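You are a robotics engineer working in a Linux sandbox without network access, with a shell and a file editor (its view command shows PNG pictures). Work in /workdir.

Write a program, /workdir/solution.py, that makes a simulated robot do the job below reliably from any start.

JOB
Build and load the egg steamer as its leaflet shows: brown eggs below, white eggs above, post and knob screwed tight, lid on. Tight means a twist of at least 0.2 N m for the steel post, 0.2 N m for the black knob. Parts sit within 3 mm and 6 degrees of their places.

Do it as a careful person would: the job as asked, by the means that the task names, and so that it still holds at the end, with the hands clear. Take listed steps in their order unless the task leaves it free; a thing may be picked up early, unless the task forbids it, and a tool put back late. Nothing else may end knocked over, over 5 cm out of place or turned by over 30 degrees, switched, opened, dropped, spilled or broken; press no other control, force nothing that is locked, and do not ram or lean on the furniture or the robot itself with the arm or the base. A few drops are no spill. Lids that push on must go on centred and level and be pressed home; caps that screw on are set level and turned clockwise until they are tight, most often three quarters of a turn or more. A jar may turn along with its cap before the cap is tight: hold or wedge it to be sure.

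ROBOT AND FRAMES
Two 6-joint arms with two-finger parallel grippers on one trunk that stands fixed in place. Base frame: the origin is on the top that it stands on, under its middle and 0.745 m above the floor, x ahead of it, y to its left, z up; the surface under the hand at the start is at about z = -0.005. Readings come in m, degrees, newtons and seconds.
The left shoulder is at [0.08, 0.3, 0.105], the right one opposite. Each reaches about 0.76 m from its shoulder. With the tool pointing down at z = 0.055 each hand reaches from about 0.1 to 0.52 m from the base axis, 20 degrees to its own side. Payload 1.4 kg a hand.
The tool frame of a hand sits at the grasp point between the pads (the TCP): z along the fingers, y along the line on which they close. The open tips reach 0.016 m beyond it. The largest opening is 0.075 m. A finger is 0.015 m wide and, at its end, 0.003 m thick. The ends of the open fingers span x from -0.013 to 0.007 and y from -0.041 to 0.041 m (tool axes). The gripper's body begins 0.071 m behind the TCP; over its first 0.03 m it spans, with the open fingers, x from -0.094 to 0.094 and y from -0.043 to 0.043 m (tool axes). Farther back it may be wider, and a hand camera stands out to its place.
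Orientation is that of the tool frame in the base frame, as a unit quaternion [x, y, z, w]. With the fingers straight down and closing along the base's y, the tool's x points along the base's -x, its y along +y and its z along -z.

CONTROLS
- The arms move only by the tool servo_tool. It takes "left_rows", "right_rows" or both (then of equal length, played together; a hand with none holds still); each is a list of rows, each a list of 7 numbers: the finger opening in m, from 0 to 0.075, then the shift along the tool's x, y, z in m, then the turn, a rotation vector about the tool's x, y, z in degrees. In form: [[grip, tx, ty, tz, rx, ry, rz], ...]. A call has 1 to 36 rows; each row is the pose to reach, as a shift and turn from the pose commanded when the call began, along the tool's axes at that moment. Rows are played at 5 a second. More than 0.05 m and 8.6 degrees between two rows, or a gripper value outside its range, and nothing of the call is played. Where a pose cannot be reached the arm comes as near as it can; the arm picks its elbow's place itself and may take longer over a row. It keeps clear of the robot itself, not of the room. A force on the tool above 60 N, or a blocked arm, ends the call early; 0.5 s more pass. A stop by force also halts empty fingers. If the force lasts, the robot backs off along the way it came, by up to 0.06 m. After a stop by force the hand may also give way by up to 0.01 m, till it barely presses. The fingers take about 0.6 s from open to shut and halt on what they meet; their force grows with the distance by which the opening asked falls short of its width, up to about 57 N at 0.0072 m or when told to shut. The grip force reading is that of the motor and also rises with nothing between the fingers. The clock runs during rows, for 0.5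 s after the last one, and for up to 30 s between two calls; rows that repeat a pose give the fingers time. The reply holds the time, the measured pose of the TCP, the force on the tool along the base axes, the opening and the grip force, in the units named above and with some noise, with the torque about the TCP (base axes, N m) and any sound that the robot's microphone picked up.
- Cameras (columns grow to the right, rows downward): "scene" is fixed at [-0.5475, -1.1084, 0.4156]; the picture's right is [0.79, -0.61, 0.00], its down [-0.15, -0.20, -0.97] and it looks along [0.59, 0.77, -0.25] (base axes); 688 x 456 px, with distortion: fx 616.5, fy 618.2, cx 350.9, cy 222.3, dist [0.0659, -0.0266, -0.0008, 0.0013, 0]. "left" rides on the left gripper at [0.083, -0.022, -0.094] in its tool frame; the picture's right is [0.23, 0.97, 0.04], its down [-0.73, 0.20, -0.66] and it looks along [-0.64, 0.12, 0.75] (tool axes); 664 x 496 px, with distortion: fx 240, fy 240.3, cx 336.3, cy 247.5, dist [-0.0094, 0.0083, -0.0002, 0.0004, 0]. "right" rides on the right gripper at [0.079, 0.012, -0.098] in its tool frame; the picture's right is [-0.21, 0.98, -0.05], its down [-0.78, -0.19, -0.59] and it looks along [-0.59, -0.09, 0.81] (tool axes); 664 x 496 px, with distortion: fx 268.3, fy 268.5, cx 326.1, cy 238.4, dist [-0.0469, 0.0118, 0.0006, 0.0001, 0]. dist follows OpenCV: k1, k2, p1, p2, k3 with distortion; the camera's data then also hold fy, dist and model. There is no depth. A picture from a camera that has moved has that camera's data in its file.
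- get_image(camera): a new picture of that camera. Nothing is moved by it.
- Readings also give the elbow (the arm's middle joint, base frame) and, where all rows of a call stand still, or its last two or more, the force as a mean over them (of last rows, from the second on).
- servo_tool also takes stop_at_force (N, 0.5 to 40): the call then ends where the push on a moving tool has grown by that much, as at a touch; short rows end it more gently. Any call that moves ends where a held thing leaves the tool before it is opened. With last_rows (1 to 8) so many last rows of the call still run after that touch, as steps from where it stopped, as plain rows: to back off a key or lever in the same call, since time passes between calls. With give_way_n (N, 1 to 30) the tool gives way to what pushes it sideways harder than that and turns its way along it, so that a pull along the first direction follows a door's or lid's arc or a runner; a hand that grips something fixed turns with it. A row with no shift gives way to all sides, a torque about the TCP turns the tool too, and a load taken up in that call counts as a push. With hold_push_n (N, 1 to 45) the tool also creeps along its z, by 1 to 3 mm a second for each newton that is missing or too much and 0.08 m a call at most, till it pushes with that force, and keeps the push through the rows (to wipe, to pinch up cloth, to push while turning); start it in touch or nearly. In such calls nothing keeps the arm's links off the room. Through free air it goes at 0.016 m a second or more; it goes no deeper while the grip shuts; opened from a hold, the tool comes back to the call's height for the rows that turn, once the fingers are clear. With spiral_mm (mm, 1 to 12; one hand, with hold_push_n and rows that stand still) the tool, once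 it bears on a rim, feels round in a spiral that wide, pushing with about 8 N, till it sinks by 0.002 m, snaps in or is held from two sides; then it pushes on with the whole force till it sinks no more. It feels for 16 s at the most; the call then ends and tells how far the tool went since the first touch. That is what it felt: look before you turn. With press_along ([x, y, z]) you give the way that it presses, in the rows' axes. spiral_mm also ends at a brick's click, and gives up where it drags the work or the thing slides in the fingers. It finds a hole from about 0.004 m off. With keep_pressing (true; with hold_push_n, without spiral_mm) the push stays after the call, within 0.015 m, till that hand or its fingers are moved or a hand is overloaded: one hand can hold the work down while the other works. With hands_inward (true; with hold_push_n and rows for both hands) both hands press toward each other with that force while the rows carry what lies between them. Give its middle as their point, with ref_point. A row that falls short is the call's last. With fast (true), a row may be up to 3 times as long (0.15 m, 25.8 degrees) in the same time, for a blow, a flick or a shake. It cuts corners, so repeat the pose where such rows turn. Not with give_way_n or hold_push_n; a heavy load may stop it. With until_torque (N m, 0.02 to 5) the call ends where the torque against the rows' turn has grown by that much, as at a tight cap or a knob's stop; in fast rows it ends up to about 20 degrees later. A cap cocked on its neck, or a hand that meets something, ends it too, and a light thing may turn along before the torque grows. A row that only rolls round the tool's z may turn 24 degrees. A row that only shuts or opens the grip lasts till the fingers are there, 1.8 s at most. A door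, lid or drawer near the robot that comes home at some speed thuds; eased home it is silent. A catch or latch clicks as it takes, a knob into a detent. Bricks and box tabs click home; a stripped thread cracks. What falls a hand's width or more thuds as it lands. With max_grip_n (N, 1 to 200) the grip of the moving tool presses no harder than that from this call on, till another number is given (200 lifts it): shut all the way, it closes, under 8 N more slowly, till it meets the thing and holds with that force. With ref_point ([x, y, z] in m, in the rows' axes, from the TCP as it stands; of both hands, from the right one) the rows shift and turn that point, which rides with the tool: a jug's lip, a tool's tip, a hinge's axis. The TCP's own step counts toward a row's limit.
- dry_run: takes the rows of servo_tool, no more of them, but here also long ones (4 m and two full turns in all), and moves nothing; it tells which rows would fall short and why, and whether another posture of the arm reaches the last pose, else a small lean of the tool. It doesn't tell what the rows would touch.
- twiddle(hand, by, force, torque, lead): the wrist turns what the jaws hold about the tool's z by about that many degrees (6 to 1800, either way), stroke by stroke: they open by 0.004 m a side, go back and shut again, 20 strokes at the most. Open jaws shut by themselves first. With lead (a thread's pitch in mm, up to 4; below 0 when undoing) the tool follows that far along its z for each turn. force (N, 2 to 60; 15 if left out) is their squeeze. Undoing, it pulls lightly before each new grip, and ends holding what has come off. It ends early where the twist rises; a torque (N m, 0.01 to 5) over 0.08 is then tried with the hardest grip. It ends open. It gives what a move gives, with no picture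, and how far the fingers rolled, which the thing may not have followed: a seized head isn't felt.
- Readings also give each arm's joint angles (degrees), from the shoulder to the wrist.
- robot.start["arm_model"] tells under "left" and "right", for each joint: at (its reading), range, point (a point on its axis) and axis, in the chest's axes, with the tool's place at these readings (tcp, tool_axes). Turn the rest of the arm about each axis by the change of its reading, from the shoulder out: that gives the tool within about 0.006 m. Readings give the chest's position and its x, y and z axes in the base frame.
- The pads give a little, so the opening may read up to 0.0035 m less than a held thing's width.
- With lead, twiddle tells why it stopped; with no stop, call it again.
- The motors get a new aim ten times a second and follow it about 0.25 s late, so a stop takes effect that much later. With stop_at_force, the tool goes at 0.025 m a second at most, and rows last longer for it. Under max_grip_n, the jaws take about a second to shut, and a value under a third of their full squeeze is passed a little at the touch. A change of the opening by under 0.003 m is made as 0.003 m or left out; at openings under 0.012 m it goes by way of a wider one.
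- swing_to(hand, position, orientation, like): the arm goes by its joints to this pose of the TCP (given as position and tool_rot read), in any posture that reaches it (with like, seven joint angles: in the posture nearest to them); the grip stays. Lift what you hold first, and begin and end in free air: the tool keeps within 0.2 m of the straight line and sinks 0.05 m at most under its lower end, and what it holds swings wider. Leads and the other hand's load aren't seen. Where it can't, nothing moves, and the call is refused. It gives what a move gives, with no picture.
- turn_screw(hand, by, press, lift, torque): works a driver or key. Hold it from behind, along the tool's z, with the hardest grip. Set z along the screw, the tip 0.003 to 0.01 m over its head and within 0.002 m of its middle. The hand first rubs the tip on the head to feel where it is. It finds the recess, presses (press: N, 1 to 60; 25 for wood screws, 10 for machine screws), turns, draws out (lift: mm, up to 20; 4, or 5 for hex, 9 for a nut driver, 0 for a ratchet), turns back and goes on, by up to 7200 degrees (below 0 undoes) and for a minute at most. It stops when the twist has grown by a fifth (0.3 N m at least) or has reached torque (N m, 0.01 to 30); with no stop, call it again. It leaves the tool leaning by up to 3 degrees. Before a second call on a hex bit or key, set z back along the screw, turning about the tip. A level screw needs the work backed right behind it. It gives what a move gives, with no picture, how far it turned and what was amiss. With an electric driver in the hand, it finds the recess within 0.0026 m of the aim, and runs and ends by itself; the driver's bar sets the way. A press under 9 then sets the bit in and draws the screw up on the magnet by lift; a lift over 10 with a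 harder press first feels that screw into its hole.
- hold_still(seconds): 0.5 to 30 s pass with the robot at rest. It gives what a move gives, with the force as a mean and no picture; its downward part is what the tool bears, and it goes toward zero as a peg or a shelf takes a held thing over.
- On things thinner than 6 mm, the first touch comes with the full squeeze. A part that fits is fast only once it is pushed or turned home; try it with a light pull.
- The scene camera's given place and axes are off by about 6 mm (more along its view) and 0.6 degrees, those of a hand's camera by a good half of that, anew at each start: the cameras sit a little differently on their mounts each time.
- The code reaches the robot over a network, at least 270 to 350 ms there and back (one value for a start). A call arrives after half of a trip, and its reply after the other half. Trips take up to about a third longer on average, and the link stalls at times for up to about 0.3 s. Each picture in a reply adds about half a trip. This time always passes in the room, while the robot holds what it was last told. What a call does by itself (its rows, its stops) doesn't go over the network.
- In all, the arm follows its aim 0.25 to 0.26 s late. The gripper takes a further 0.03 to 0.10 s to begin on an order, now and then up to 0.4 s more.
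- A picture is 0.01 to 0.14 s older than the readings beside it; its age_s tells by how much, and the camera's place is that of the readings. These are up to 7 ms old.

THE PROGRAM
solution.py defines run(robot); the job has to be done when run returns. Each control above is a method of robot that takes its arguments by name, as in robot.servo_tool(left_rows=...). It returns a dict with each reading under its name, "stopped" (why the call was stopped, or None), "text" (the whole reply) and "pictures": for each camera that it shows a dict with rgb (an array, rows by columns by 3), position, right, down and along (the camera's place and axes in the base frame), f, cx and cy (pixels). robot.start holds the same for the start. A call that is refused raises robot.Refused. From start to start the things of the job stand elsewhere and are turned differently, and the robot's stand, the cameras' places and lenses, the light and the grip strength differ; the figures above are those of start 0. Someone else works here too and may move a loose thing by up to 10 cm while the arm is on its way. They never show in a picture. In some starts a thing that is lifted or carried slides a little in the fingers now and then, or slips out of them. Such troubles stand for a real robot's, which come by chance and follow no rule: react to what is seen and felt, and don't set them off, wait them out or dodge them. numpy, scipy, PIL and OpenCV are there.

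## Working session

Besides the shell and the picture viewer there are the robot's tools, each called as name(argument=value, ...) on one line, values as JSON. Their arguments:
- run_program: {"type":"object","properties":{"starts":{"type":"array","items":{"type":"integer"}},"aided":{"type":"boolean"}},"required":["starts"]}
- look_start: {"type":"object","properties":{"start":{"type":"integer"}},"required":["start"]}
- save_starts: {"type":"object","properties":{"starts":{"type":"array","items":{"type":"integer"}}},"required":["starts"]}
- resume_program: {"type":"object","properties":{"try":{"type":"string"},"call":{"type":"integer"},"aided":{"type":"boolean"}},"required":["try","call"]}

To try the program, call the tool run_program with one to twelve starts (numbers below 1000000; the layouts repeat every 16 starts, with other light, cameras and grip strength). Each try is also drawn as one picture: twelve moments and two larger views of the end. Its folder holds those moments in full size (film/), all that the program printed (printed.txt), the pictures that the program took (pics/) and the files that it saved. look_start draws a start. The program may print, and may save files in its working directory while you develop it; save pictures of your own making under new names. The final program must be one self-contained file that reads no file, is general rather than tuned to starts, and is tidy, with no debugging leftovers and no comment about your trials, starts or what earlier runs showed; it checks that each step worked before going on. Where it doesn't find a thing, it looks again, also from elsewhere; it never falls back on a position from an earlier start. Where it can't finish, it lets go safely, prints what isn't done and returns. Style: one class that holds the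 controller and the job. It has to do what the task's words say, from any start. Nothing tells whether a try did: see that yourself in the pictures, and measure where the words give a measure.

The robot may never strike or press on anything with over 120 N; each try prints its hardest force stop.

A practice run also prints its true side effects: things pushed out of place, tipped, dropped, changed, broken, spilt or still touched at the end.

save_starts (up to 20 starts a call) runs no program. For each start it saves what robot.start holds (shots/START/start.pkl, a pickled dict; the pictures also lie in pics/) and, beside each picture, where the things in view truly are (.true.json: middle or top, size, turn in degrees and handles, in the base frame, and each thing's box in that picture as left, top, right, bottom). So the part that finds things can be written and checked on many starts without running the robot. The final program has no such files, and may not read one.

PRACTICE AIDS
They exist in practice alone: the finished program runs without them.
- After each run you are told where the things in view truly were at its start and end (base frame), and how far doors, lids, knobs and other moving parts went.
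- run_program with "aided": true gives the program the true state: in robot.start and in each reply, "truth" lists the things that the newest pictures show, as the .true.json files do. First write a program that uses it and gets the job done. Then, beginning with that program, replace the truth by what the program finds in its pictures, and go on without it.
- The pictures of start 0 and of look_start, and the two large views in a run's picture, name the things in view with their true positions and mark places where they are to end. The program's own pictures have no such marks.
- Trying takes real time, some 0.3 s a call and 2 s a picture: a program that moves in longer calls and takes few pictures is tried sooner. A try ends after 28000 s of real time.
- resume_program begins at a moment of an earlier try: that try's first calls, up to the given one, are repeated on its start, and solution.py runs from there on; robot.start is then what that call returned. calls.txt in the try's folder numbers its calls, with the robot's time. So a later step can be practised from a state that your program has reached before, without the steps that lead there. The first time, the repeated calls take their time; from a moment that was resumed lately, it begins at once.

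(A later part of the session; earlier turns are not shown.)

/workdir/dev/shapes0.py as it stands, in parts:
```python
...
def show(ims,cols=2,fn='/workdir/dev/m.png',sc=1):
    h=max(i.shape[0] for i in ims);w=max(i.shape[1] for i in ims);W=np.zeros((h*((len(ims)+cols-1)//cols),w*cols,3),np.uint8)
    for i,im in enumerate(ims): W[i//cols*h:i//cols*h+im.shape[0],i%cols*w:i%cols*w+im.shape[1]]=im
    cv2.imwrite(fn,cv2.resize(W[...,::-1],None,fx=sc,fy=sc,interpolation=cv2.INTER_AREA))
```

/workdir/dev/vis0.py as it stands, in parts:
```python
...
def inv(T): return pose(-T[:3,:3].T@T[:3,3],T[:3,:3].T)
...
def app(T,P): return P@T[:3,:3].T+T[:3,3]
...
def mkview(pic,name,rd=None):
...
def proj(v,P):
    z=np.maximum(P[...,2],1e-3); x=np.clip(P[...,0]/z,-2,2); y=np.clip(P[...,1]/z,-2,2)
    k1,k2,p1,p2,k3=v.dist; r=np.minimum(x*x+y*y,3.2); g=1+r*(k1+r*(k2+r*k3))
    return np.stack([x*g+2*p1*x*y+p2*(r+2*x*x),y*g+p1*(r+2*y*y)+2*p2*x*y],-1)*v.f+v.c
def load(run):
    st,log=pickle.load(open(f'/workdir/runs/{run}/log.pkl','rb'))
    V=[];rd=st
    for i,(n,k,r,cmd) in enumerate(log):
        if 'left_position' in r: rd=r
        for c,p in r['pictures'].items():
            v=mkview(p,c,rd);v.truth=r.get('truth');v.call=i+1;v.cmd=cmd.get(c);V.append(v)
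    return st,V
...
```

```bash
cd /workdir && cat dev/vis0.py dev/shapes0.py dev/mont.py
```

```text
import numpy as np, cv2, pickle
from scipy.spatial.transform import Rotation as Rot
from types import SimpleNamespace as NS
from kin import *
np.set_printoptions(precision=2,suppress=True,linewidth=200)
def pose(p=(0,0,0),R=np.eye(3)):
    T=np.eye(4);T[:3,:3]=R;T[:3,3]=p;return T
def inv(T): return pose(-T[:3,:3].T@T[:3,3],T[:3,:3].T)
def expm(v): return pose(v[:3],cv2.Rodrigues(np.asarray(v[3:6],float))[0])
def logm(T): return np.r_[T[:3,3],Rot.from_matrix(T[:3,:3]).as_rotvec()]
def app(T,P): return P@T[:3,:3].T+T[:3,3]
def mmdeg(v): return np.r_[v[:3]*1000,np.degrees(v[3:])]
def mkview(pic,name,rd=None):
    v=NS(name=name,rgb=pic['rgb'],f=np.array([pic['f'],pic['fy']]),c=np.array([pic['cx'],pic['cy']]),dist=np.array(pic['dist']))
    U,_,Vt=np.linalg.svd(np.array([pic['right'],pic['down'],pic['along']]).T)
    v.T0=pose(pic['position'],U@Vt); v.T=v.T0.copy()
    if name!='scene':
        v.tool=pose(rd[name+'_position'],Rot.from_quat(rd[name+'_tool_rot']).as_matrix()); v.q=canon(name,rd[name+'_joint angles']); v.w=rd[name+'_gripper_width']
    im=cv2.GaussianBlur(v.rgb.astype(np.float32),(0,0),0.8)
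    v.gx=cv2.Scharr(im,-1,1,0)/32; v.gy=cv2.Scharr(im,-1,0,1)/32; v.im=im
    v.ok=np.ones(v.rgb.shape[:2],bool)
    return v
def proj(v,P):
    z=np.maximum(P[...,2],1e-3); x=np.clip(P[...,0]/z,-2,2); y=np.clip(P[...,1]/z,-2,2)
    k1,k2,p1,p2,k3=v.dist; r=np.minimum(x*x+y*y,3.2); g=1+r*(k1+r*(k2+r*k3))
    return np.stack([x*g+2*p1*x*y+p2*(r+2*x*x),y*g+p1*(r+2*y*y)+2*p2*x*y],-1)*v.f+v.c
def load(run):
    st,log=pickle.load(open(f'/workdir/runs/{run}/log.pkl','rb'))
    V=[];rd=st
    for i,(n,k,r,cmd) in enumerate(log):
        if 'left_position' in r: rd=r
        for c,p in r['pictures'].items():
            v=mkview(p,c,rd);v.truth=r.get('truth');v.call=i+1;v.cmd=cmd.get(c);V.append(v)
    return st,V
def circle(r,z,n,cx=0,cy=0):
    a=(np.arange(n)+.5)*2*np.pi/n;c,s=np.cos(a),np.sin(a)
    return np.stack([cx+r*c,cy+r*s,z+0*a],1),np.stack([-s,c,0*a],1)
def flank(r0,z0,r1,z1,n,eye):
    k=(r1-r0)/(z1-z0); d=np.hypot(eye[0],eye[1]); c=np.clip((r0+k*(eye[2]-z0))/d,-1,1)
    P=[];D=[]
    for sg in(-1,1):
        a=np.arctan2(eye[1],eye[0])+sg*np.arccos(c); u=np.array([np.cos(a),np.sin(a),0])
        A=u*r0+[0,0,z0];B=u*r1+[0,0,z1];t=(np.arange(n)+.5)[:,None]/n
        P.append(A+(B-A)*t);D.append(np.tile((B-A)/np.linalg.norm(B-A),(n,1)))
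    return np.vstack(P),np.vstack(D)
def egg(r,lo,hi,n,eye,taper=0):
    c=np.array([0,0,lo]);e=eye-c;d=np.linalg.norm(e);w=e/d;u=np.cross(w,[0.01,0.02,1]);u/=np.linalg.norm(u);v=np.cross(w,u)
    a=np.arange(n)*2*np.pi/n;m=np.outer(np.cos(a),u)+np.outer(np.sin(a),v);h=np.full(n,r)
    for _ in range(3):
        N=m*np.sqrt(1-(h/d)**2)[:,None]+np.outer(h/d,w);A=np.stack([r+0*a,r+0*a,np.where(N[:,2]>0,hi,lo)],1);h=np.linalg.norm(A*N,axis=1)
    return c+A*A*N/h[:,None],np.cross(N,w)
def hidden(P,eye,solids,eps=0.6):
    "solids: rings (r_in,r_out,z0,z1)"
    D=eye-P;L=np.linalg.norm(D,axis=1);D=D/L[:,None];out=np.zeros(len(P),bool)
    a=D[:,0]**2+D[:,1]**2+1e-12;b=P[:,0]*D[:,0]+P[:,1]*D[:,1];c=P[:,0]**2+P[:,1]**2
    for ri,ro,z0,z1 in solids:
        t0=(z0+eps-P[:,2])/D[:,2];t1=(z1-eps-P[:,2])/D[:,2];t0,t1=np.maximum(np.minimum(t0,t1),0),np.maximum(t0,t1)
        f=lambda t:a*t*t+2*b*t+c
        out|=(t1>t0)&(f(np.clip(-b/a,t0,t1))<(ro-eps)**2)&(np.maximum(f(t0),f(t1))>(ri+eps)**2*(ri>0))
    return out
def sample(img,uv): 
    return cv2.remap(img,uv[...,0].astype(np.float32),uv[...,1].astype(np.float32),cv2.INTER_CUBIC,borderMode=cv2.BORDER_REPLICATE)
def normals(v,P,D):
    uv=proj(v,P);t=proj(v,P+D*1e-4)-uv;t/=np.linalg.norm(t,axis=1)[:,None]+1e-12
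    return uv,np.stack([t[:,1],-t[:,0]],1)
def inside(v,uv):
    H,W=v.ok.shape;m=(uv[:,0]>2)&(uv[:,0]<W-3)&(uv[:,1]>2)&(uv[:,1]<H-3)
    m[m]=v.ok[uv[m,1].round().astype(int),uv[m,0].round().astype(int)];return m
def edges(v,uv,n,reach):
    s=np.arange(-reach-.5,reach+.6,0.5);Q=uv[:,None]+s[None,:,None]*n[:,None]
    gx,gy=sample(v.gx,Q),sample(v.gy,Q)
    a=np.linalg.norm(gx*n[:,None,0:1]+gy*n[:,None,1:2],axis=2);b=np.linalg.norm(gx*n[:,None,1:2]-gy*n[:,None,0:1],axis=2)
    m=a[:,1:-1];pk=(m>a[:,:-2])&(m>=a[:,2:])&(m>2*b[:,1:-1])&(m>2.5)
    sc=pk*np.sqrt(m)*np.exp(-.5*(s[1:-1]/(reach*.6))**2);j=sc.argmax(1);i=np.arange(len(uv))
    l,c,r=a[i,j],a[i,j+1],a[i,j+2];off=s[j+1]+0.25*(l-r)/np.minimum(l-2*c+r,-1e-6)
    return off,np.where(sc[i,j]>0,c,0)
from vis0 import *
D=dict(rR=60,rT=2,rH=15.4,rhub=10,rbore=3.6,rC=36,rE=17,r1=26,r2=38,r3=50,r3a=9.5,rr=2.3,
 bR=66.5,bI=63.5,bH=42,bP=9,bPH=34,bS=3,bSH=57,bF=6,bM=65,bFr=62,
 eR=20.8,eL=23,eU=31, kR=11.4,kH=22,kT=9.5,kTH=25,
 pF=11.4,pFH=3,pB=8,pC=10,pH=52,pS=3,pSH=76,
 cR=67,cI=64,cH=75,cL=72,cO=71,cS=8,cJ=64,cK=10,
 lO=71,lS=8,lK=12.5,lK0=66,lK1=77,lG=66.5,lGH=30)
def shape(kind,d,eye):
    d=NS(**d)
    if kind=='rack':
        L=[circle(d.rR,d.rT,72),circle(d.rhub,d.rH,20),circle(d.rbore,d.rH,8),flank(d.rhub,d.rT+1,d.rhub,d.rH-1,3,eye)]
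        for k in range(3):
            a=k*2*np.pi/3-np.pi/2;L.append(circle(d.rE,d.rT,24,d.rC*np.cos(a),d.rC*np.sin(a)))
            for r,b in((d.r1,0),(d.r2,0),(d.r3,d.r3a),(d.r3,-d.r3a)):
                b=a+np.pi/3+np.radians(b);L.append(circle(d.rr,d.rT,6,r*np.cos(b),r*np.sin(b)))
        S=[(0,d.rhub,0,d.rH)]
    if kind=='base':
        L=[circle(d.bM,d.bH,90),flank(d.bR,12,d.bR,d.bH-3,6,eye),circle(d.bP,d.bPH,16),flank(d.bP,d.bF+3,d.bP,d.bPH-1,5,eye),flank(d.bS,d.bPH+2,d.bS,d.bSH-2,6,eye),circle(d.bS-.5,d.bSH,8),circle(d.bP,d.bF,16),circle(d.bFr,d.bF,40)]
        S=[(d.bI,d.bR,0,d.bH),(0,d.bP,0,d.bPH),(0,d.bS,0,d.bSH)]
    if kind=='egg':
        L=[egg(d.eR,d.eL,d.eU,36,eye)];S=[(0,d.eR*.8,10,36)]
    if kind=='knob':
        L=[circle(d.kR,0,24),flank(d.kR,1,d.kR,d.kH,6,eye),circle(d.kT,d.kTH,24)];S=[(0,d.kR,0,d.kH)]
    if kind=='post':
        L=[circle(d.pF,0,20),flank(d.pB,d.pC+2,d.pB,d.pH-1,10,eye),flank(d.pF,d.pFH,d.pB,d.pC,2,eye),circle(d.pB,d.pH,16),flank(d.pS,d.pH+2,d.pS,d.pSH-1,6,eye),circle(d.pS,d.pSH,6)]
        S=[(0,d.pF,0,d.pFH+1),(0,d.pB,0,d.pH),(0,d.pS,0,d.pSH)]
    if kind=='collar':
        L=[circle(d.cR,d.cH,60),circle(d.cI,d.cH,60),circle(d.cO,0,60),circle(d.cO,d.cS,60),circle(d.cJ,d.cK,60)];S=[(d.cJ,d.cO,0,d.cS)]
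    if kind=='lid':
        L=[circle(d.lO,0,60),circle(d.lO,d.lS,60),circle(d.lK,d.lK0,20),circle(d.lK,d.lK1,20),flank(d.lK,d.lK0,d.lK,d.lK1,3,eye)];S=[(d.cJ,d.lO,0,d.lS),(0,d.lK,d.lK0,d.lK1)]
    return np.vstack([l[0] for l in L]),np.vstack([l[1] for l in L]),S
KIND={'steamer base':'base','egg rack':'rack','glass collar':'collar','glass lid':'lid','brown egg':'egg','white egg':'egg','black knob':'knob'}
def things(truth):
    return [NS(kind=KIND[o['name']],T=pose([*o['centre'][:2],o['foot_top_z'][0]],Rz(np.radians(o['yaw'])))) for o in truth if o['name'] in KIND]
def outline(v,o,d,s,Tc=None,To=None):
    M=inv(v.T if Tc is None else Tc)@(o.T if To is None else To);eye=inv(M)[:3,3]*1000/s
    P,Dr,S=shape(o.kind,d,eye)
    return app(M,P*s/1000),Dr@M[:3,:3].T,P,eye,S
def draw(v,O,d,s,k=2):
    im=cv2.resize(v.rgb,None,fx=k,fy=k,interpolation=cv2.INTER_CUBIC)
    for o in O:
        Pc,_,P,eye,S=outline(v,o,d,s);uv=proj(v,Pc);m=~hidden(P,eye,S)&inside(v,uv)
        for p in uv[m]: cv2.circle(im,tuple((((p+.5)*k-.5)*16).astype(int)),16,(0,255,0),-1,cv2.LINE_AA,4)
    return im if v.name=='scene' else im[::-1,::-1]
def show(ims,cols=2,fn='/workdir/dev/m.png',sc=1):
    h=max(i.shape[0] for i in ims);w=max(i.shape[1] for i in ims);W=np.zeros((h*((len(ims)+cols-1)//cols),w*cols,3),np.uint8)
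    for i,im in enumerate(ims): W[i//cols*h:i//cols*h+im.shape[0],i%cols*w:i%cols*w+im.shape[1]]=im
    cv2.imwrite(fn,cv2.resize(W[...,::-1],None,fx=sc,fy=sc,interpolation=cv2.INTER_AREA))
import sys
from PIL import Image, ImageDraw
# mont.py out cols scale rot files...
out,cols,sc,rot=sys.argv[1],int(sys.argv[2]),float(sys.argv[3]),int(sys.argv[4]); fs=sys.argv[5:]
ims=[]
for f in fs:
    crop=None
    if ':' in f: f,c=f.split(':'); crop=tuple(map(int,c.split(',')))
    im=Image.open(f).convert('RGB')
    if crop: im=im.crop(crop)
    im=im.rotate(rot); im=im.resize((int(im.width*sc),int(im.height*sc)),Image.LANCZOS)
    ImageDraw.Draw(im).text((3,3),'/'.join(f.split('/')[-3::2]),fill=(255,255,0)); ims.append(im)
w=max(i.width for i in ims);h=max(i.height for i in ims)
W=Image.new('RGB',(w*cols,h*((len(ims)+cols-1)//cols)))
for i,im in enumerate(ims): W.paste(im,((i%cols)*w,(i//cols)*h))
W.save(out)
```

```bash
cd /workdir && ls runs/007_start0/pics | grep png | tr '\n' ' '; python3 dev/mont.py dev/m.png 4 0.7 180 $(ls runs/007_start0/pics/*left.png runs/007_start0/pics/*right.png)
```

```text
000_left.png 000_right.png 000_scene.png 005_left.png 006_right.png 007_scene.png 009_left.png 010_right.png 013_left.png 014_right.png 016_left.png 017_right.png 020_left.png 021_right.png 023_left.png 024_right.png 027_left.png 028_right.png 029_scene.png 
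```

View /workdir/dev/m.png

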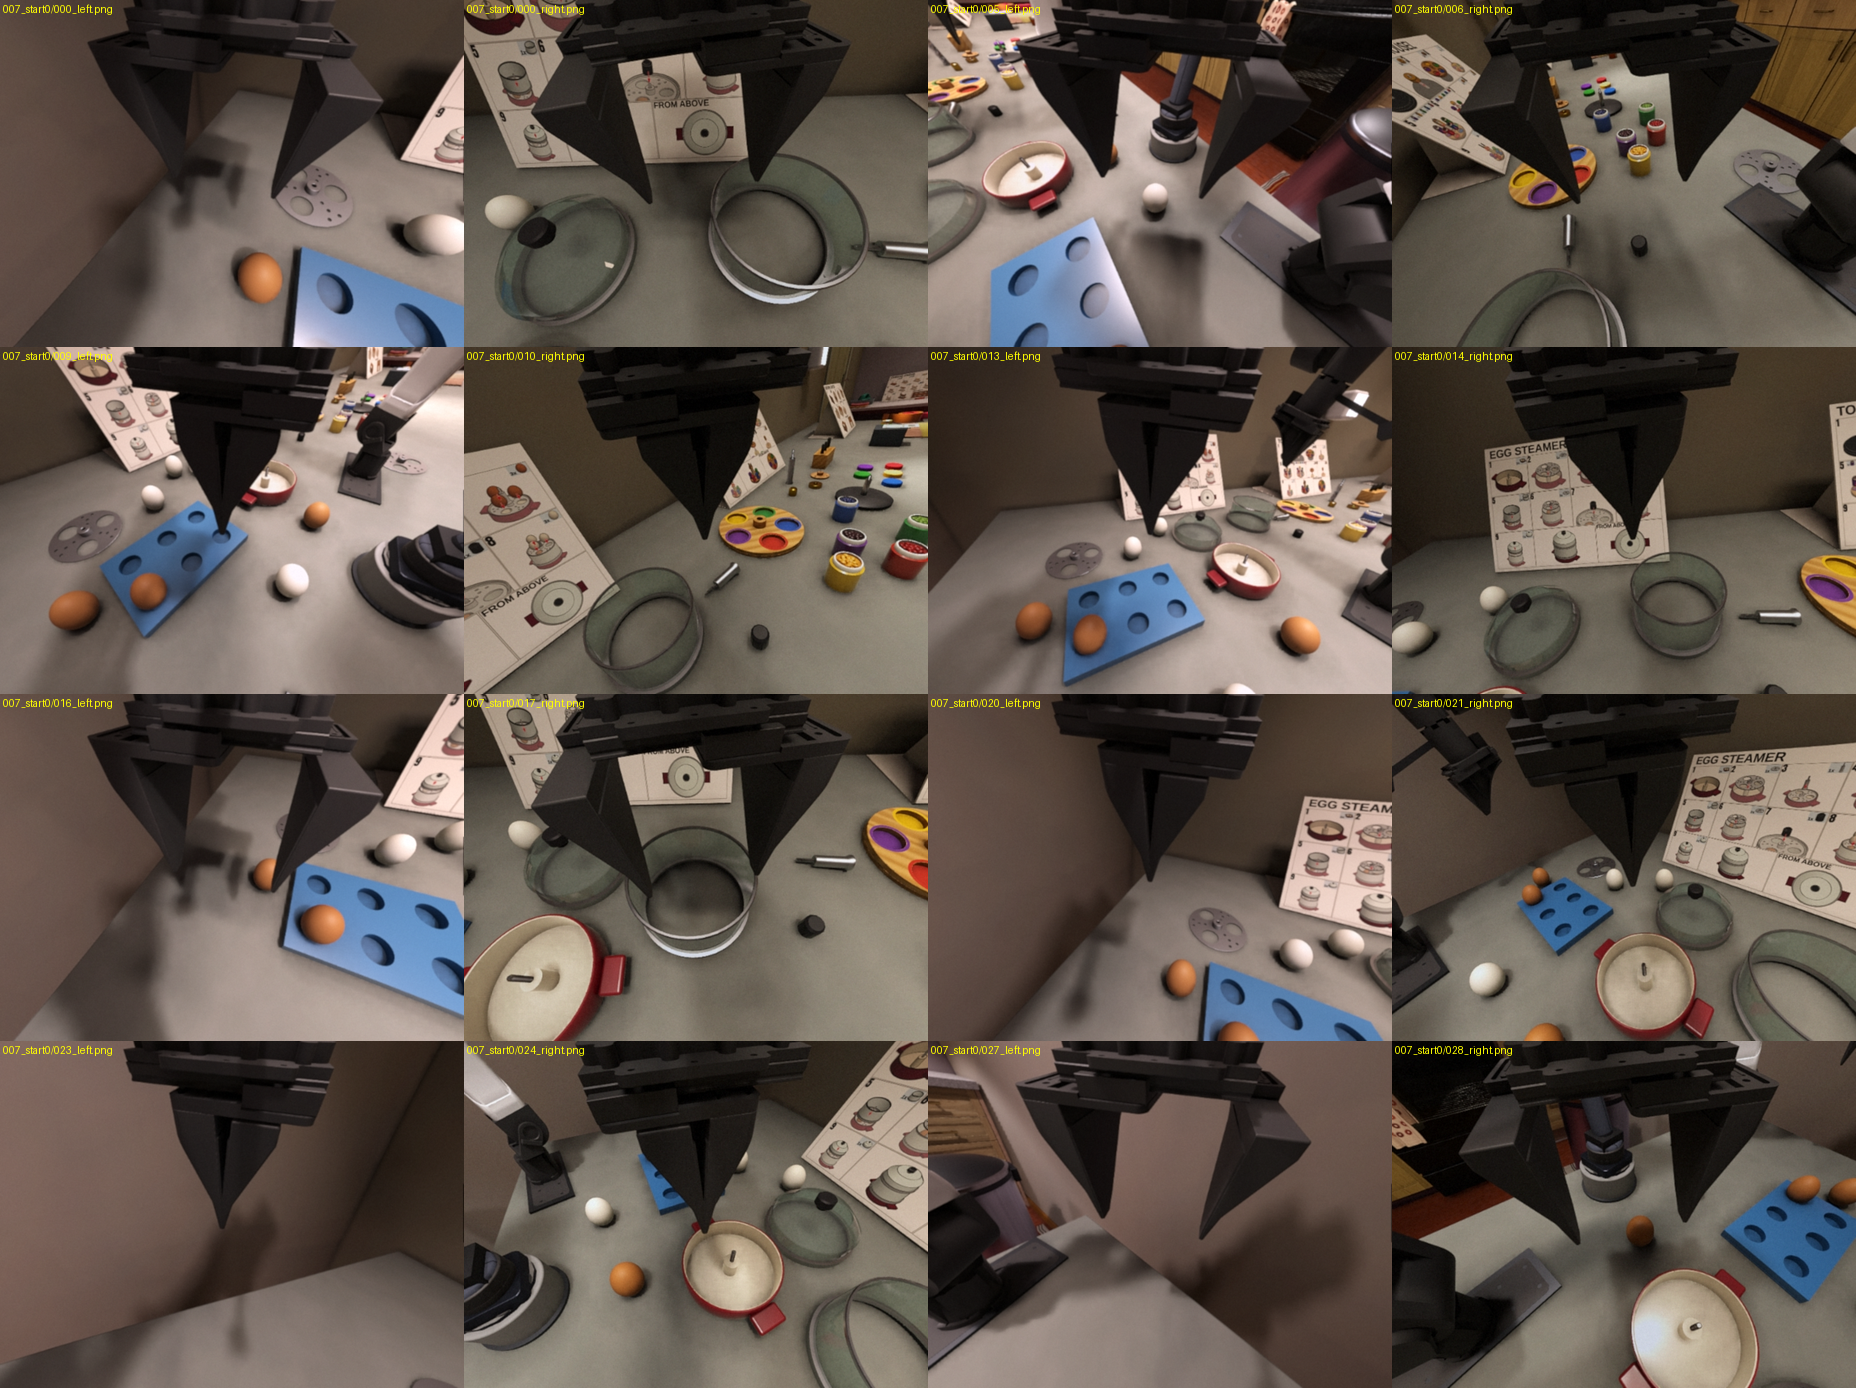

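View /workdir/start0/pics/000_scene.png

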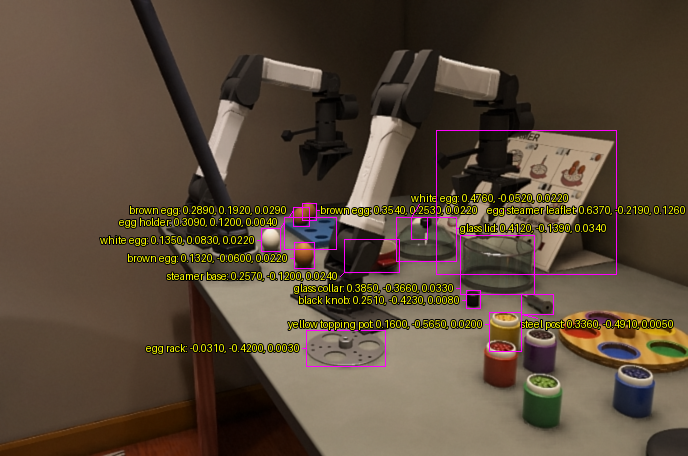

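```bash
cd /workdir/dev && export OMP_NUM_THREADS=1 OPENBLAS_NUM_THREADS=1 && cat > t1.py <<'E'
from shapes0 import *
import glob
st,V=load('008_start9')
for i,v in enumerate(V): print(i,v.name,getattr(v,'w',None),end=' | ')
print()
for f in sorted(glob.glob('/workdir/shots/*/start.pkl'),key=lambda f:int(f.split('/')[-2]))[:36]:
    s=pickle.load(open(f,'rb'))
    o=[]
    for h in('left','right'):
        v=mkview(s['pictures'][h],h,s);M=inv(v.tool)@v.T0
        o+=[M[:3,3]*1000,M[:3,2],v.f[0]]
    print(f.split('/')[-2],*o)
for o in st['truth']: print(o)
E
python3 t1.py | cut -c1-220
```

```text
0 left 0.075 | 1 right 0.075 | 2 scene None | 3 left 0.0 | 4 right 0.0 | 5 left 0.0 | 6 right 0.0 | 7 left 0.0749 | 8 right 0.075 | 9 left 0.0 | 10 right 0.0 | 11 left 0.0 | 12 right 0.0 | 13 left 0.075 | 14 right 0.075 
0 [ 83.19 -20.91 -95.08] [-0.64  0.13  0.75] 240.0 [ 78.71  12.37 -97.25] [-0.59 -0.08  0.81] 268.3
1 [  85.14  -19.03 -100.04] [-0.61  0.18  0.77] 277.2 [ 79.    11.12 -93.19] [-0.59 -0.09  0.81] 269.8
2 [ 76.2  -16.42 -95.  ] [-0.68  0.12  0.72] 254.9 [ 86.73  20.11 -98.1 ] [-0.66 -0.13  0.74] 271.6
3 [ 77.6  -18.49 -98.24] [-0.65  0.12  0.75] 308.6 [ 78.2   20.17 -95.24] [-0.63 -0.15  0.76] 256.3
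4 [ 82.19 -18.29 -98.07] [-0.68  0.08  0.73] 277.1 [ 80.63  20.09 -94.39] [-0.65 -0.17  0.74] 260.4
5 [ 82.35 -16.14 -96.88] [-0.64  0.12  0.76] 275.9 [ 77.16  17.54 -97.29] [-0.68 -0.19  0.71] 270.4
6 [ 86.43 -18.52 -99.17] [-0.69  0.08  0.72] 277.5 [ 81.7   17.57 -96.7 ] [-0.57 -0.17  0.8 ] 287.1
7 [ 81.2  -21.6  -99.32] [-0.63  0.12  0.76] 245.9 [ 80.89  14.92 -97.19] [-0.61 -0.1   0.79] 293.9
8 [ 82.84 -20.53 -98.88] [-0.66  0.07  0.75] 285.4 [ 77.15  17.77 -95.89] [-0.63 -0.06  0.77] 258.6
9 [ 87.3  -18.2  -99.34] [-0.69  0.16  0.71] 293.0 [ 81.99  11.78 -97.38] [-0.63 -0.1   0.77] 268.8
10 [ 82.62 -10.33 -99.28] [-0.64  0.15  0.75] 272.1 [ 75.95  12.25 -93.8 ] [-0.68 -0.14  0.72] 269.2
11 [ 77.7  -12.31 -95.74] [-0.65  0.12  0.75] 244.8 [ 85.41  13.7  -94.21] [-0.61 -0.15  0.78] 227.3
12 [ 82.86 -16.98 -95.48] [-0.67  0.07  0.74] 268.8 [ 82.23  17.69 -93.64] [-0.61 -0.06  0.79] 226.0
13 [  84.95  -16.84 -100.82] [-0.63  0.11  0.76] 308.4 [ 87.86  14.76 -98.72] [-0.58 -0.19  0.8 ] 226.5
14 [ 75.78 -12.33 -94.67] [-0.65  0.09  0.76] 243.0 [ 83.89  19.3  -98.39] [-0.58 -0.16  0.8 ] 283.3
15 [ 85.47 -10.08 -96.16] [-0.71  0.14  0.69] 290.0 [ 81.82  22.87 -93.63] [-0.59 -0.16  0.79] 278.4
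16 [ 79.9  -13.53 -97.37] [-0.68  0.19  0.71] 314.9 [ 75.35  13.45 -93.35] [-0.6  -0.1   0.79] 241.4
17 [ 78.71 -20.82 -96.29] [-0.57  0.16  0.8 ] 252.2 [ 80.1   20.93 -96.89] [-0.67 -0.11  0.74] 290.1
18 [ 77.81 -14.83 -97.29] [-0.58  0.09  0.81] 250.0 [ 81.13  20.82 -96.05] [-0.58 -0.19  0.79] 240.1
19 [ 75.99 -19.98 -96.83] [-0.61  0.08  0.79] 247.4 [ 86.15  21.25 -97.34] [-0.59 -0.12  0.8 ] 252.3
20 [  84.41  -10.91 -101.11] [-0.68  0.19  0.71] 238.4 [ 76.31  21.07 -93.57] [-0.63 -0.12  0.76] 292.7
21 [  79.36  -19.86 -100.07] [-0.64  0.17  0.75] 247.6 [ 82.69  16.29 -98.23] [-0.66 -0.1   0.75] 274.2
22 [ 84.53 -17.13 -98.69] [-0.6   0.09  0.79] 288.9 [ 83.49  13.31 -98.22] [-0.69 -0.13  0.71] 253.3
23 [ 75.95 -10.96 -95.06] [-0.64  0.2   0.74] 262.8 [ 81.54  21.   -94.46] [-0.67 -0.17  0.72] 255.2
25 [ 83.7  -12.89 -99.  ] [-0.69  0.16  0.7 ] 239.2 [ 80.49  17.79 -98.61] [-0.69 -0.07  0.72] 264.5
26 [ 83.2  -16.61 -95.74] [-0.64  0.17  0.75] 255.8 [ 83.98  21.29 -97.61] [-0.64 -0.07  0.76] 247.2
27 [ 79.8  -14.71 -95.41] [-0.69  0.08  0.72] 238.7 [ 81.37  13.57 -96.94] [-0.66 -0.19  0.72] 273.5
28 [  86.51  -19.21 -100.93] [-0.62  0.11  0.78] 240.8 [ 80.33  21.69 -93.5 ] [-0.65 -0.18  0.74] 260.3
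29 [ 80.57 -14.61 -94.9 ] [-0.68  0.14  0.72] 263.7 [ 83.02  11.47 -97.75] [-0.61 -0.1   0.79] 218.2
30 [  83.8   -19.5  -100.48] [-0.69  0.12  0.72] 285.0 [ 80.57  17.89 -97.76] [-0.69 -0.17  0.7 ] 315.5
31 [ 78.61 -12.91 -96.41] [-0.64  0.2   0.75] 279.9 [ 81.09  11.09 -98.41] [-0.69 -0.15  0.71] 261.8
32 [ 78.31 -20.53 -96.85] [-0.6   0.16  0.79] 245.5 [ 82.72  13.56 -97.66] [-0.62 -0.2   0.76] 226.4
35 [ 78.1  -18.29 -98.58] [-0.69  0.19  0.69] 267.4 [ 82.53  12.86 -98.25] [-0.6  -0.14  0.79] 238.8
42 [ 85.83 -17.03 -99.02] [-0.7   0.11  0.7 ] 300.6 [ 80.78  15.28 -97.54] [-0.67 -0.18  0.72] 283.1
44 [ 76.56 -16.28 -96.04] [-0.63  0.18  0.76] 256.4 [ 83.5   16.62 -97.32] [-0.61 -0.13  0.78] 263.6
{'name': 'steamer base', 'centre': [0.209, 0.04, 0.03], 'size': [0.2, 0.149, 0.064], 'yaw': -12.0, 'tilt': 0, 'foot_top_z': [-0.002, 0.062]}
{'name': 'egg rack', 'centre': [0.144, -0.14, 0.007], 'size': [0.134, 0.134, 0.017], 'yaw': 126.0, 'tilt': 0, 'foot_top_z': [-0.002, 0.015]}
{'name': 'glass collar', 'centre': [0.444, -0.209, 0.04], 'size': [0.158, 0.158, 0.084], 'yaw': -78.0, 'tilt': 0, 'foot_top_z': [-0.002, 0.082]}
{'name': 'egg rack', 'centre': [0.422, 0.285, 0.007], 'size': [0.134, 0.134, 0.017], 'yaw': -72.0, 'tilt': 0, 'foot_top_z': [-0.002, 0.015]}
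{'name': 'glass lid', 'centre': [0.404, 0.096, 0.042], 'size': [0.158, 0.158, 0.087], 'yaw': -146.0, 'tilt': 0, 'foot_top_z': [-0.002, 0.086]}
{'name': 'brown egg', 'centre': [0.247, 0.509, 0.028], 'size': [0.046, 0.047, 0.06], 'yaw': 22.0, 'tilt': 0, 'foot_top_z': [-0.002, 0.058]}
{'name': 'brown egg', 'centre': [0.226, 0.189, 0.028], 'size': [0.046, 0.047, 0.06], 'yaw': 3.0, 'tilt': 0, 'foot_top_z': [-0.002, 0.058]}
{'name': 'brown egg', 'centre': [0.37, 0.48, 0.028], 'size': [0.046, 0.047, 0.06], 'yaw': 52.0, 'tilt': 0, 'foot_top_z': [-0.002, 0.058]}
{'name': 'white egg', 'centre': [0.114, 0.474, 0.028], 'size': [0.046, 0.047, 0.06], 'yaw': 158.0, 'tilt': 0, 'foot_top_z': [-0.002, 0.058]}
{'name': 'white egg', 'centre': [0.036, 0.166, 0.028], 'size': [0.046, 0.047, 0.06], 'yaw': 109.0, 'tilt': 0, 'foot_top_z': [-0.002, 0.058]}
{'name': 'white egg', 'centre': [0.251, 0.263, 0.036], 'size': [0.046, 0.047, 0.06], 'yaw': -32.0, 'tilt': 0, 'foot_top_z': [0.006, 0.066]}
{'name': 'steel post', 'centre': [0.204, -0.259, 0.009], 'size': [0.026, 0.026, 0.085], 'yaw': -15.0, 'tilt': 93, 'foot_top_z': [-0.006, 0.024]}
{'name': 'black knob', 'centre': [0.487, -0.046, 0.012], 'size': [0.026, 0.026, 0.028], 'yaw': 174.0, 'tilt': 0, 'foot_top_z': [-0.002, 0.026]}
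{'name': 'bamboo turntable', 'centre': [0.44, -0.404, 0.016], 'size': [0.181, 0.183, 0.034], 'yaw': -22.0, 'tilt': 0, 'foot_top_z': [-0.002, 0.033]}
{'name': 'egg holder', 'centre': [0.234, 0.345, 0.007], 'size': [0.223, 0.149, 0.018], 'yaw': -105.0, 'tilt': 0, 'foot_top_z': [-0.002, 0.017]}
{'name': 'purple topping pot', 'centre': [0.263, -0.444, 0.023], 'size': [0.044, 0.044, 0.05], 'yaw': 54.0, 'tilt': 0, 'foot_top_z': [-0.002, 0.048]}
```

```bash
cd /workdir/dev && export OMP_NUM_THREADS=1 OPENBLAS_NUM_THREADS=1 && cat > t1.py <<'E'
from shapes0 import *
st,V=load('009_start1')
ims=[]
for h in('left','right'):
  for w in(0.075,0):
    A=[v.rgb.astype(float) for v in V if v.name==h and abs(v.w-w)<1e-3]
    a=np.mean(A,0)[::-1,::-1][0:300,100:560]
    a=cv2.resize((255*np.clip(a/140,0,1)**.6).astype(np.uint8),None,fx=2.1,fy=2.1,interpolation=cv2.INTER_CUBIC)
    ims.append(a)
show(ims)
E
python3 t1.py
```

```text
(no output)
```

View /workdir/dev/m.png

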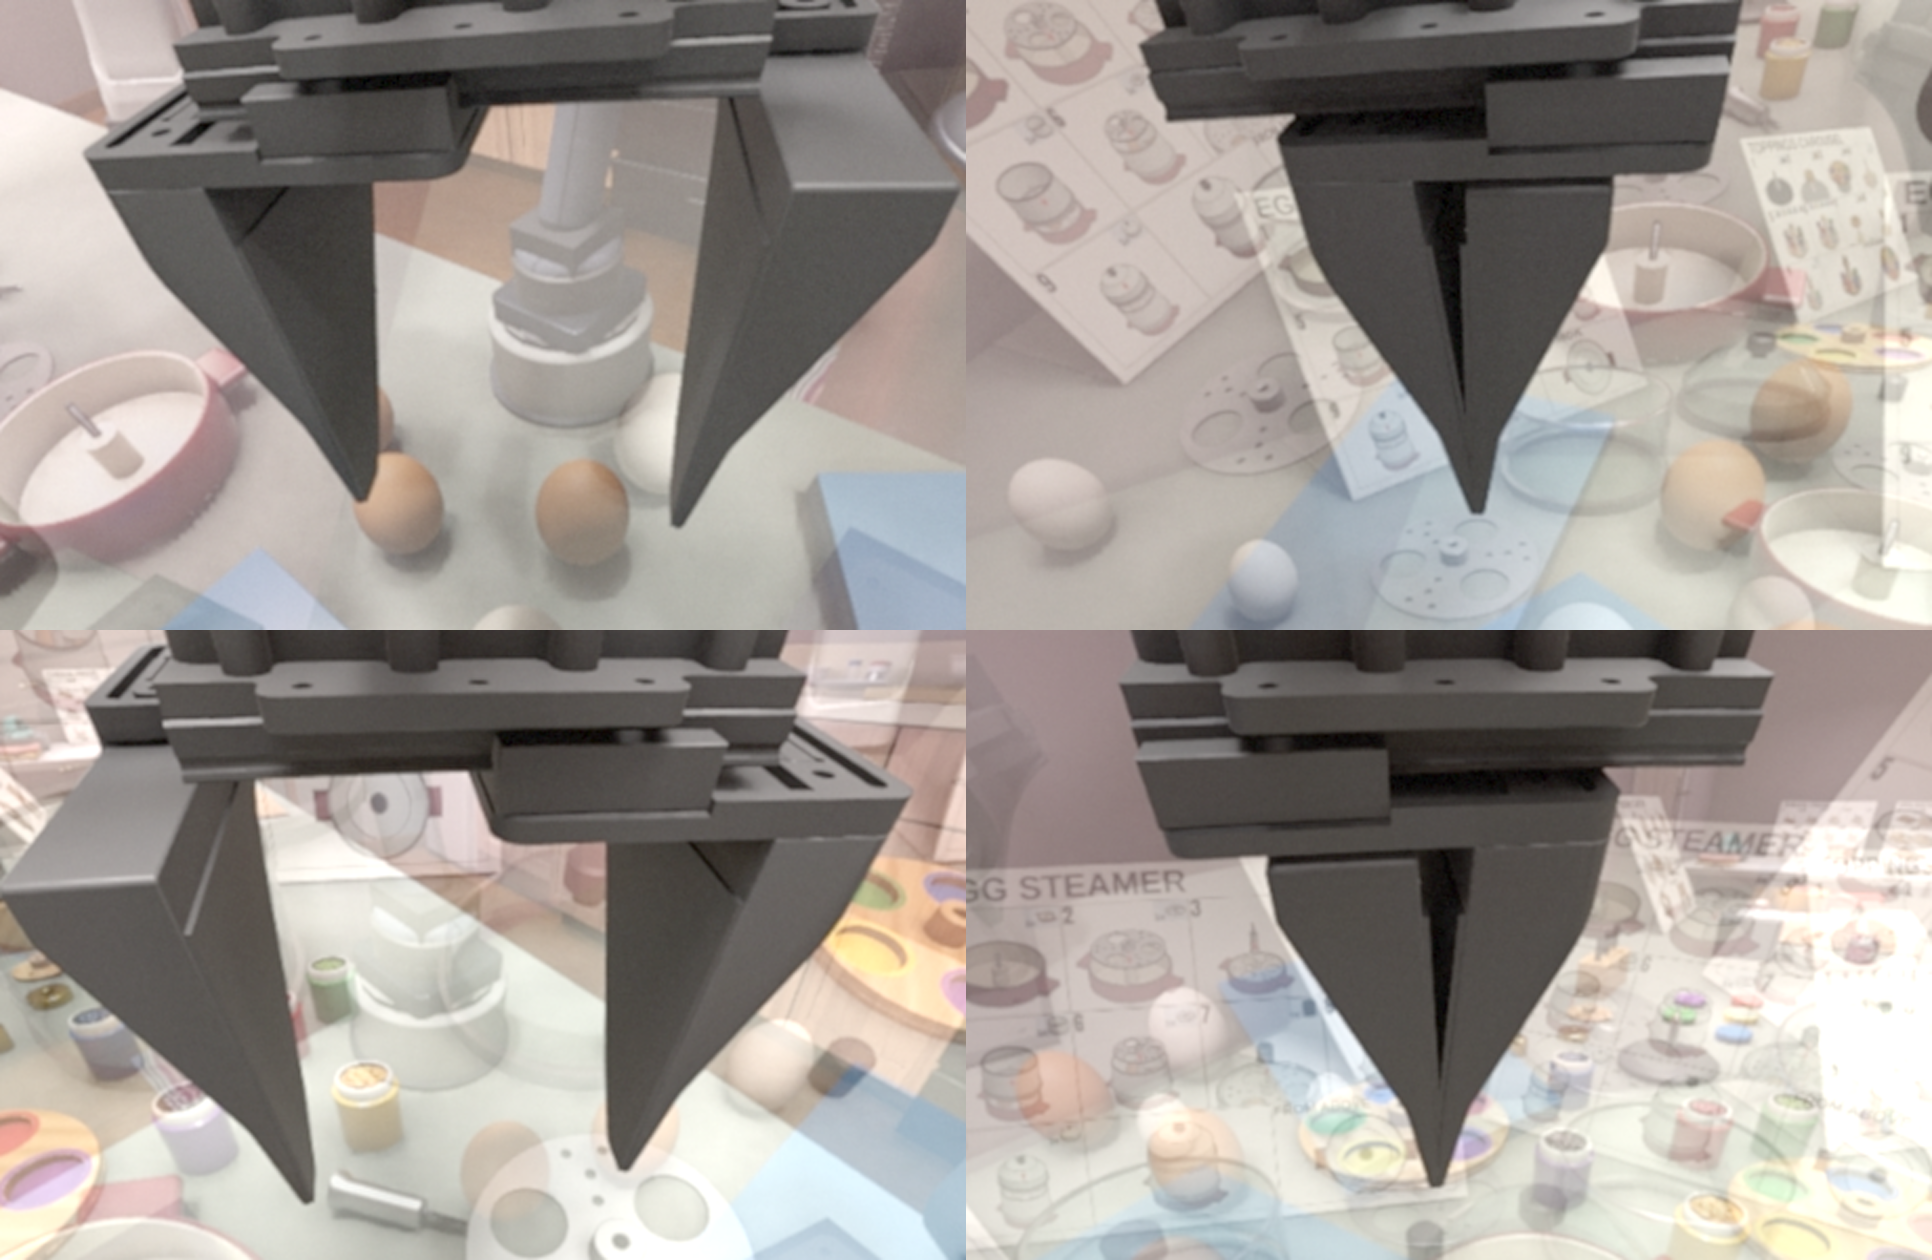

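```bash
cd /workdir/dev && export OMP_NUM_THREADS=1 OPENBLAS_NUM_THREADS=1 && cat > t1.py <<'E'
from shapes0 import *
from scipy.optimize import least_squares as ls
st,V=load('009_start1')
def uv(X,Y): return np.array([663-((X%966+.5)/2.1-.5+100),495-((Y%630+.5)/2.1-.5)])
vl=[v for v in V if v.name=='left'][0];vr=[v for v in V if v.name=='right'][0]
def pj(v,P): return proj(v,app(inv(v.T0)@v.tool,np.array(P)/1000))
print(663-pj(vl,[0,37,16])[0],663-pj(vr,[0,37,16])[0])
for nm,v,sg,op,cl in(('LP',vl,1,[(103,188),(155,277),(305,428),(357,499),(88,153),(462,170),(245,100)],[(1291,180),(1322,275),(1443,438),(1470,513),(1281,143),(1710,163),(1487,85)]),('LQ',vl,-1,[(958,187),(935,243),(733,443),(683,527)],[(1612,180),(1608,240),(1498,440),(1485,513)]),
   ('RP',vr,-1,[(893,835),(842,925),(686,1092),(631,1169),(908,795),(495,838)],[(1613,840),(1590,930),(1473,1105),(1446,1186),(1618,793),(1168,850)]),('RQ',vr,1,[(4,888),(36,950),(250,1127),(304,1203)],[(1270,865),(1277,925),(1410,1110),(1430,1186)])):
    for a,b in zip(op,cl):
        r=ls(lambda P:np.r_[pj(v,P+[0,sg*37.5,0])-uv(*a),pj(v,P)-uv(*b)],np.array([0.,0,0]));print(nm,r.x,r.fun)
for nm,a,b in(('tipin',(365,501),(673,526)),('kink',(378,460),(674,485))):
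    r=ls(lambda P:np.r_[pj(vl,P+[0,37.5,0])-uv(*a),pj(vl,(P+[0,37.5,0])*[1,-1,1])-uv(*b)],np.array([0.,0,0]));print(nm,r.x,r.fun)
for nm,a,b in(('tipin',(314,1200),(620,1169)),('kink',(312,1165),(607,1130))):
    r=ls(lambda P:np.r_[pj(vr,P+[0,37.5,0])-uv(*a),pj(vr,(P+[0,37.5,0])*[1,-1,1])-uv(*b)],np.array([0.,0,0]));print(nm,r.x,r.fun)
for nm,v,a,b in(('rail',vl,(1167,120),(762,93)),('rail',vr,(184,781),(1743,765))):
    r=ls(lambda P:np.r_[pj(v,P)-uv(*a),pj(v,P*[1,-1,1])-uv(*b),P[1]-50],np.array([0.,50,-80]));print(nm,r.x,r.fun)
E
python3 t1.py
```

```text
277.1927106756052 248.38209547049405
LP [  3.39  21.33 -66.33] [-0.01 -0.16  0.    0.14]
LP [  3.84  20.75 -51.37] [ 0.    0.39  0.   -0.36]
LP [  5.66   4.3  -16.74] [ 0.01 -0.24 -0.01  0.23]
LP [ 3.21  1.36 10.94] [ 0.05 -0.7  -0.05  0.67]
LP [  1.98  21.85 -70.86] [-0.04 -0.57  0.03  0.52]
LP [  0.98 -35.92 -65.97] [-0.01 -0.25  0.01  0.23]
LP [  2.42  -7.58 -76.49] [-0.04 -0.51  0.03  0.47]
LQ [  2.67 -23.8  -63.99] [ 0.01  2.63 -0.06 -2.83]
LQ [  3.8  -23.99 -56.76] [-0.    0.76 -0.   -0.82]
LQ [  5.17  -6.84 -17.47] [ 0.09 -1.74 -0.1   1.85]
LQ [ 3.55 -2.28 10.88] [-0.03  0.34  0.03 -0.35]
RP [  0.91 -23.88 -59.41] [ 0.03  0.81 -0.03 -0.78]
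RP [  0.55 -23.89 -45.56] [ 0.08  1.59 -0.09 -1.51]
RP [  2.92  -7.03 -10.75] [ 0.08  0.88 -0.08 -0.85]
RP [ 1.92 -2.37 17.03] [-0.02 -0.15  0.02  0.15]
RP [ -0.49 -23.75 -64.43] [ 0.06  2.13 -0.06 -2.05]
RP [  0.38  34.75 -60.84] [ 0.06  1.3  -0.09 -1.24]
RQ [  1.15  22.42 -58.71] [ 0.02  0.31 -0.02 -0.32]
RQ [  1.45  23.2  -50.43] [ 0.05  0.66 -0.05 -0.69]
RQ [  2.27   5.53 -11.16] [-0.05 -0.46  0.05  0.47]
RQ [ 1.8   1.45 16.57] [-0.01 -0.06  0.01  0.06]
tipin [ 1.41  0.55 13.7 ] [ 0.03 -0.39 -0.03  0.35]
kink [-12.16   1.25  14.13] [ 0.1  -1.56 -0.09  1.42]
tipin [ 2.83 -1.3  14.66] [-0.05 -0.45  0.05  0.48]
kink [-11.18   0.33  18.06] [ 0.12  1.15 -0.12 -1.2 ]
rail [  2.82  36.86 -74.47] [ -1.87  -0.75  -4.29   0.25 -13.14]
rail [  7.22  33.67 -70.63] [  6.72  -2.17   4.07   1.23 -16.33]
```

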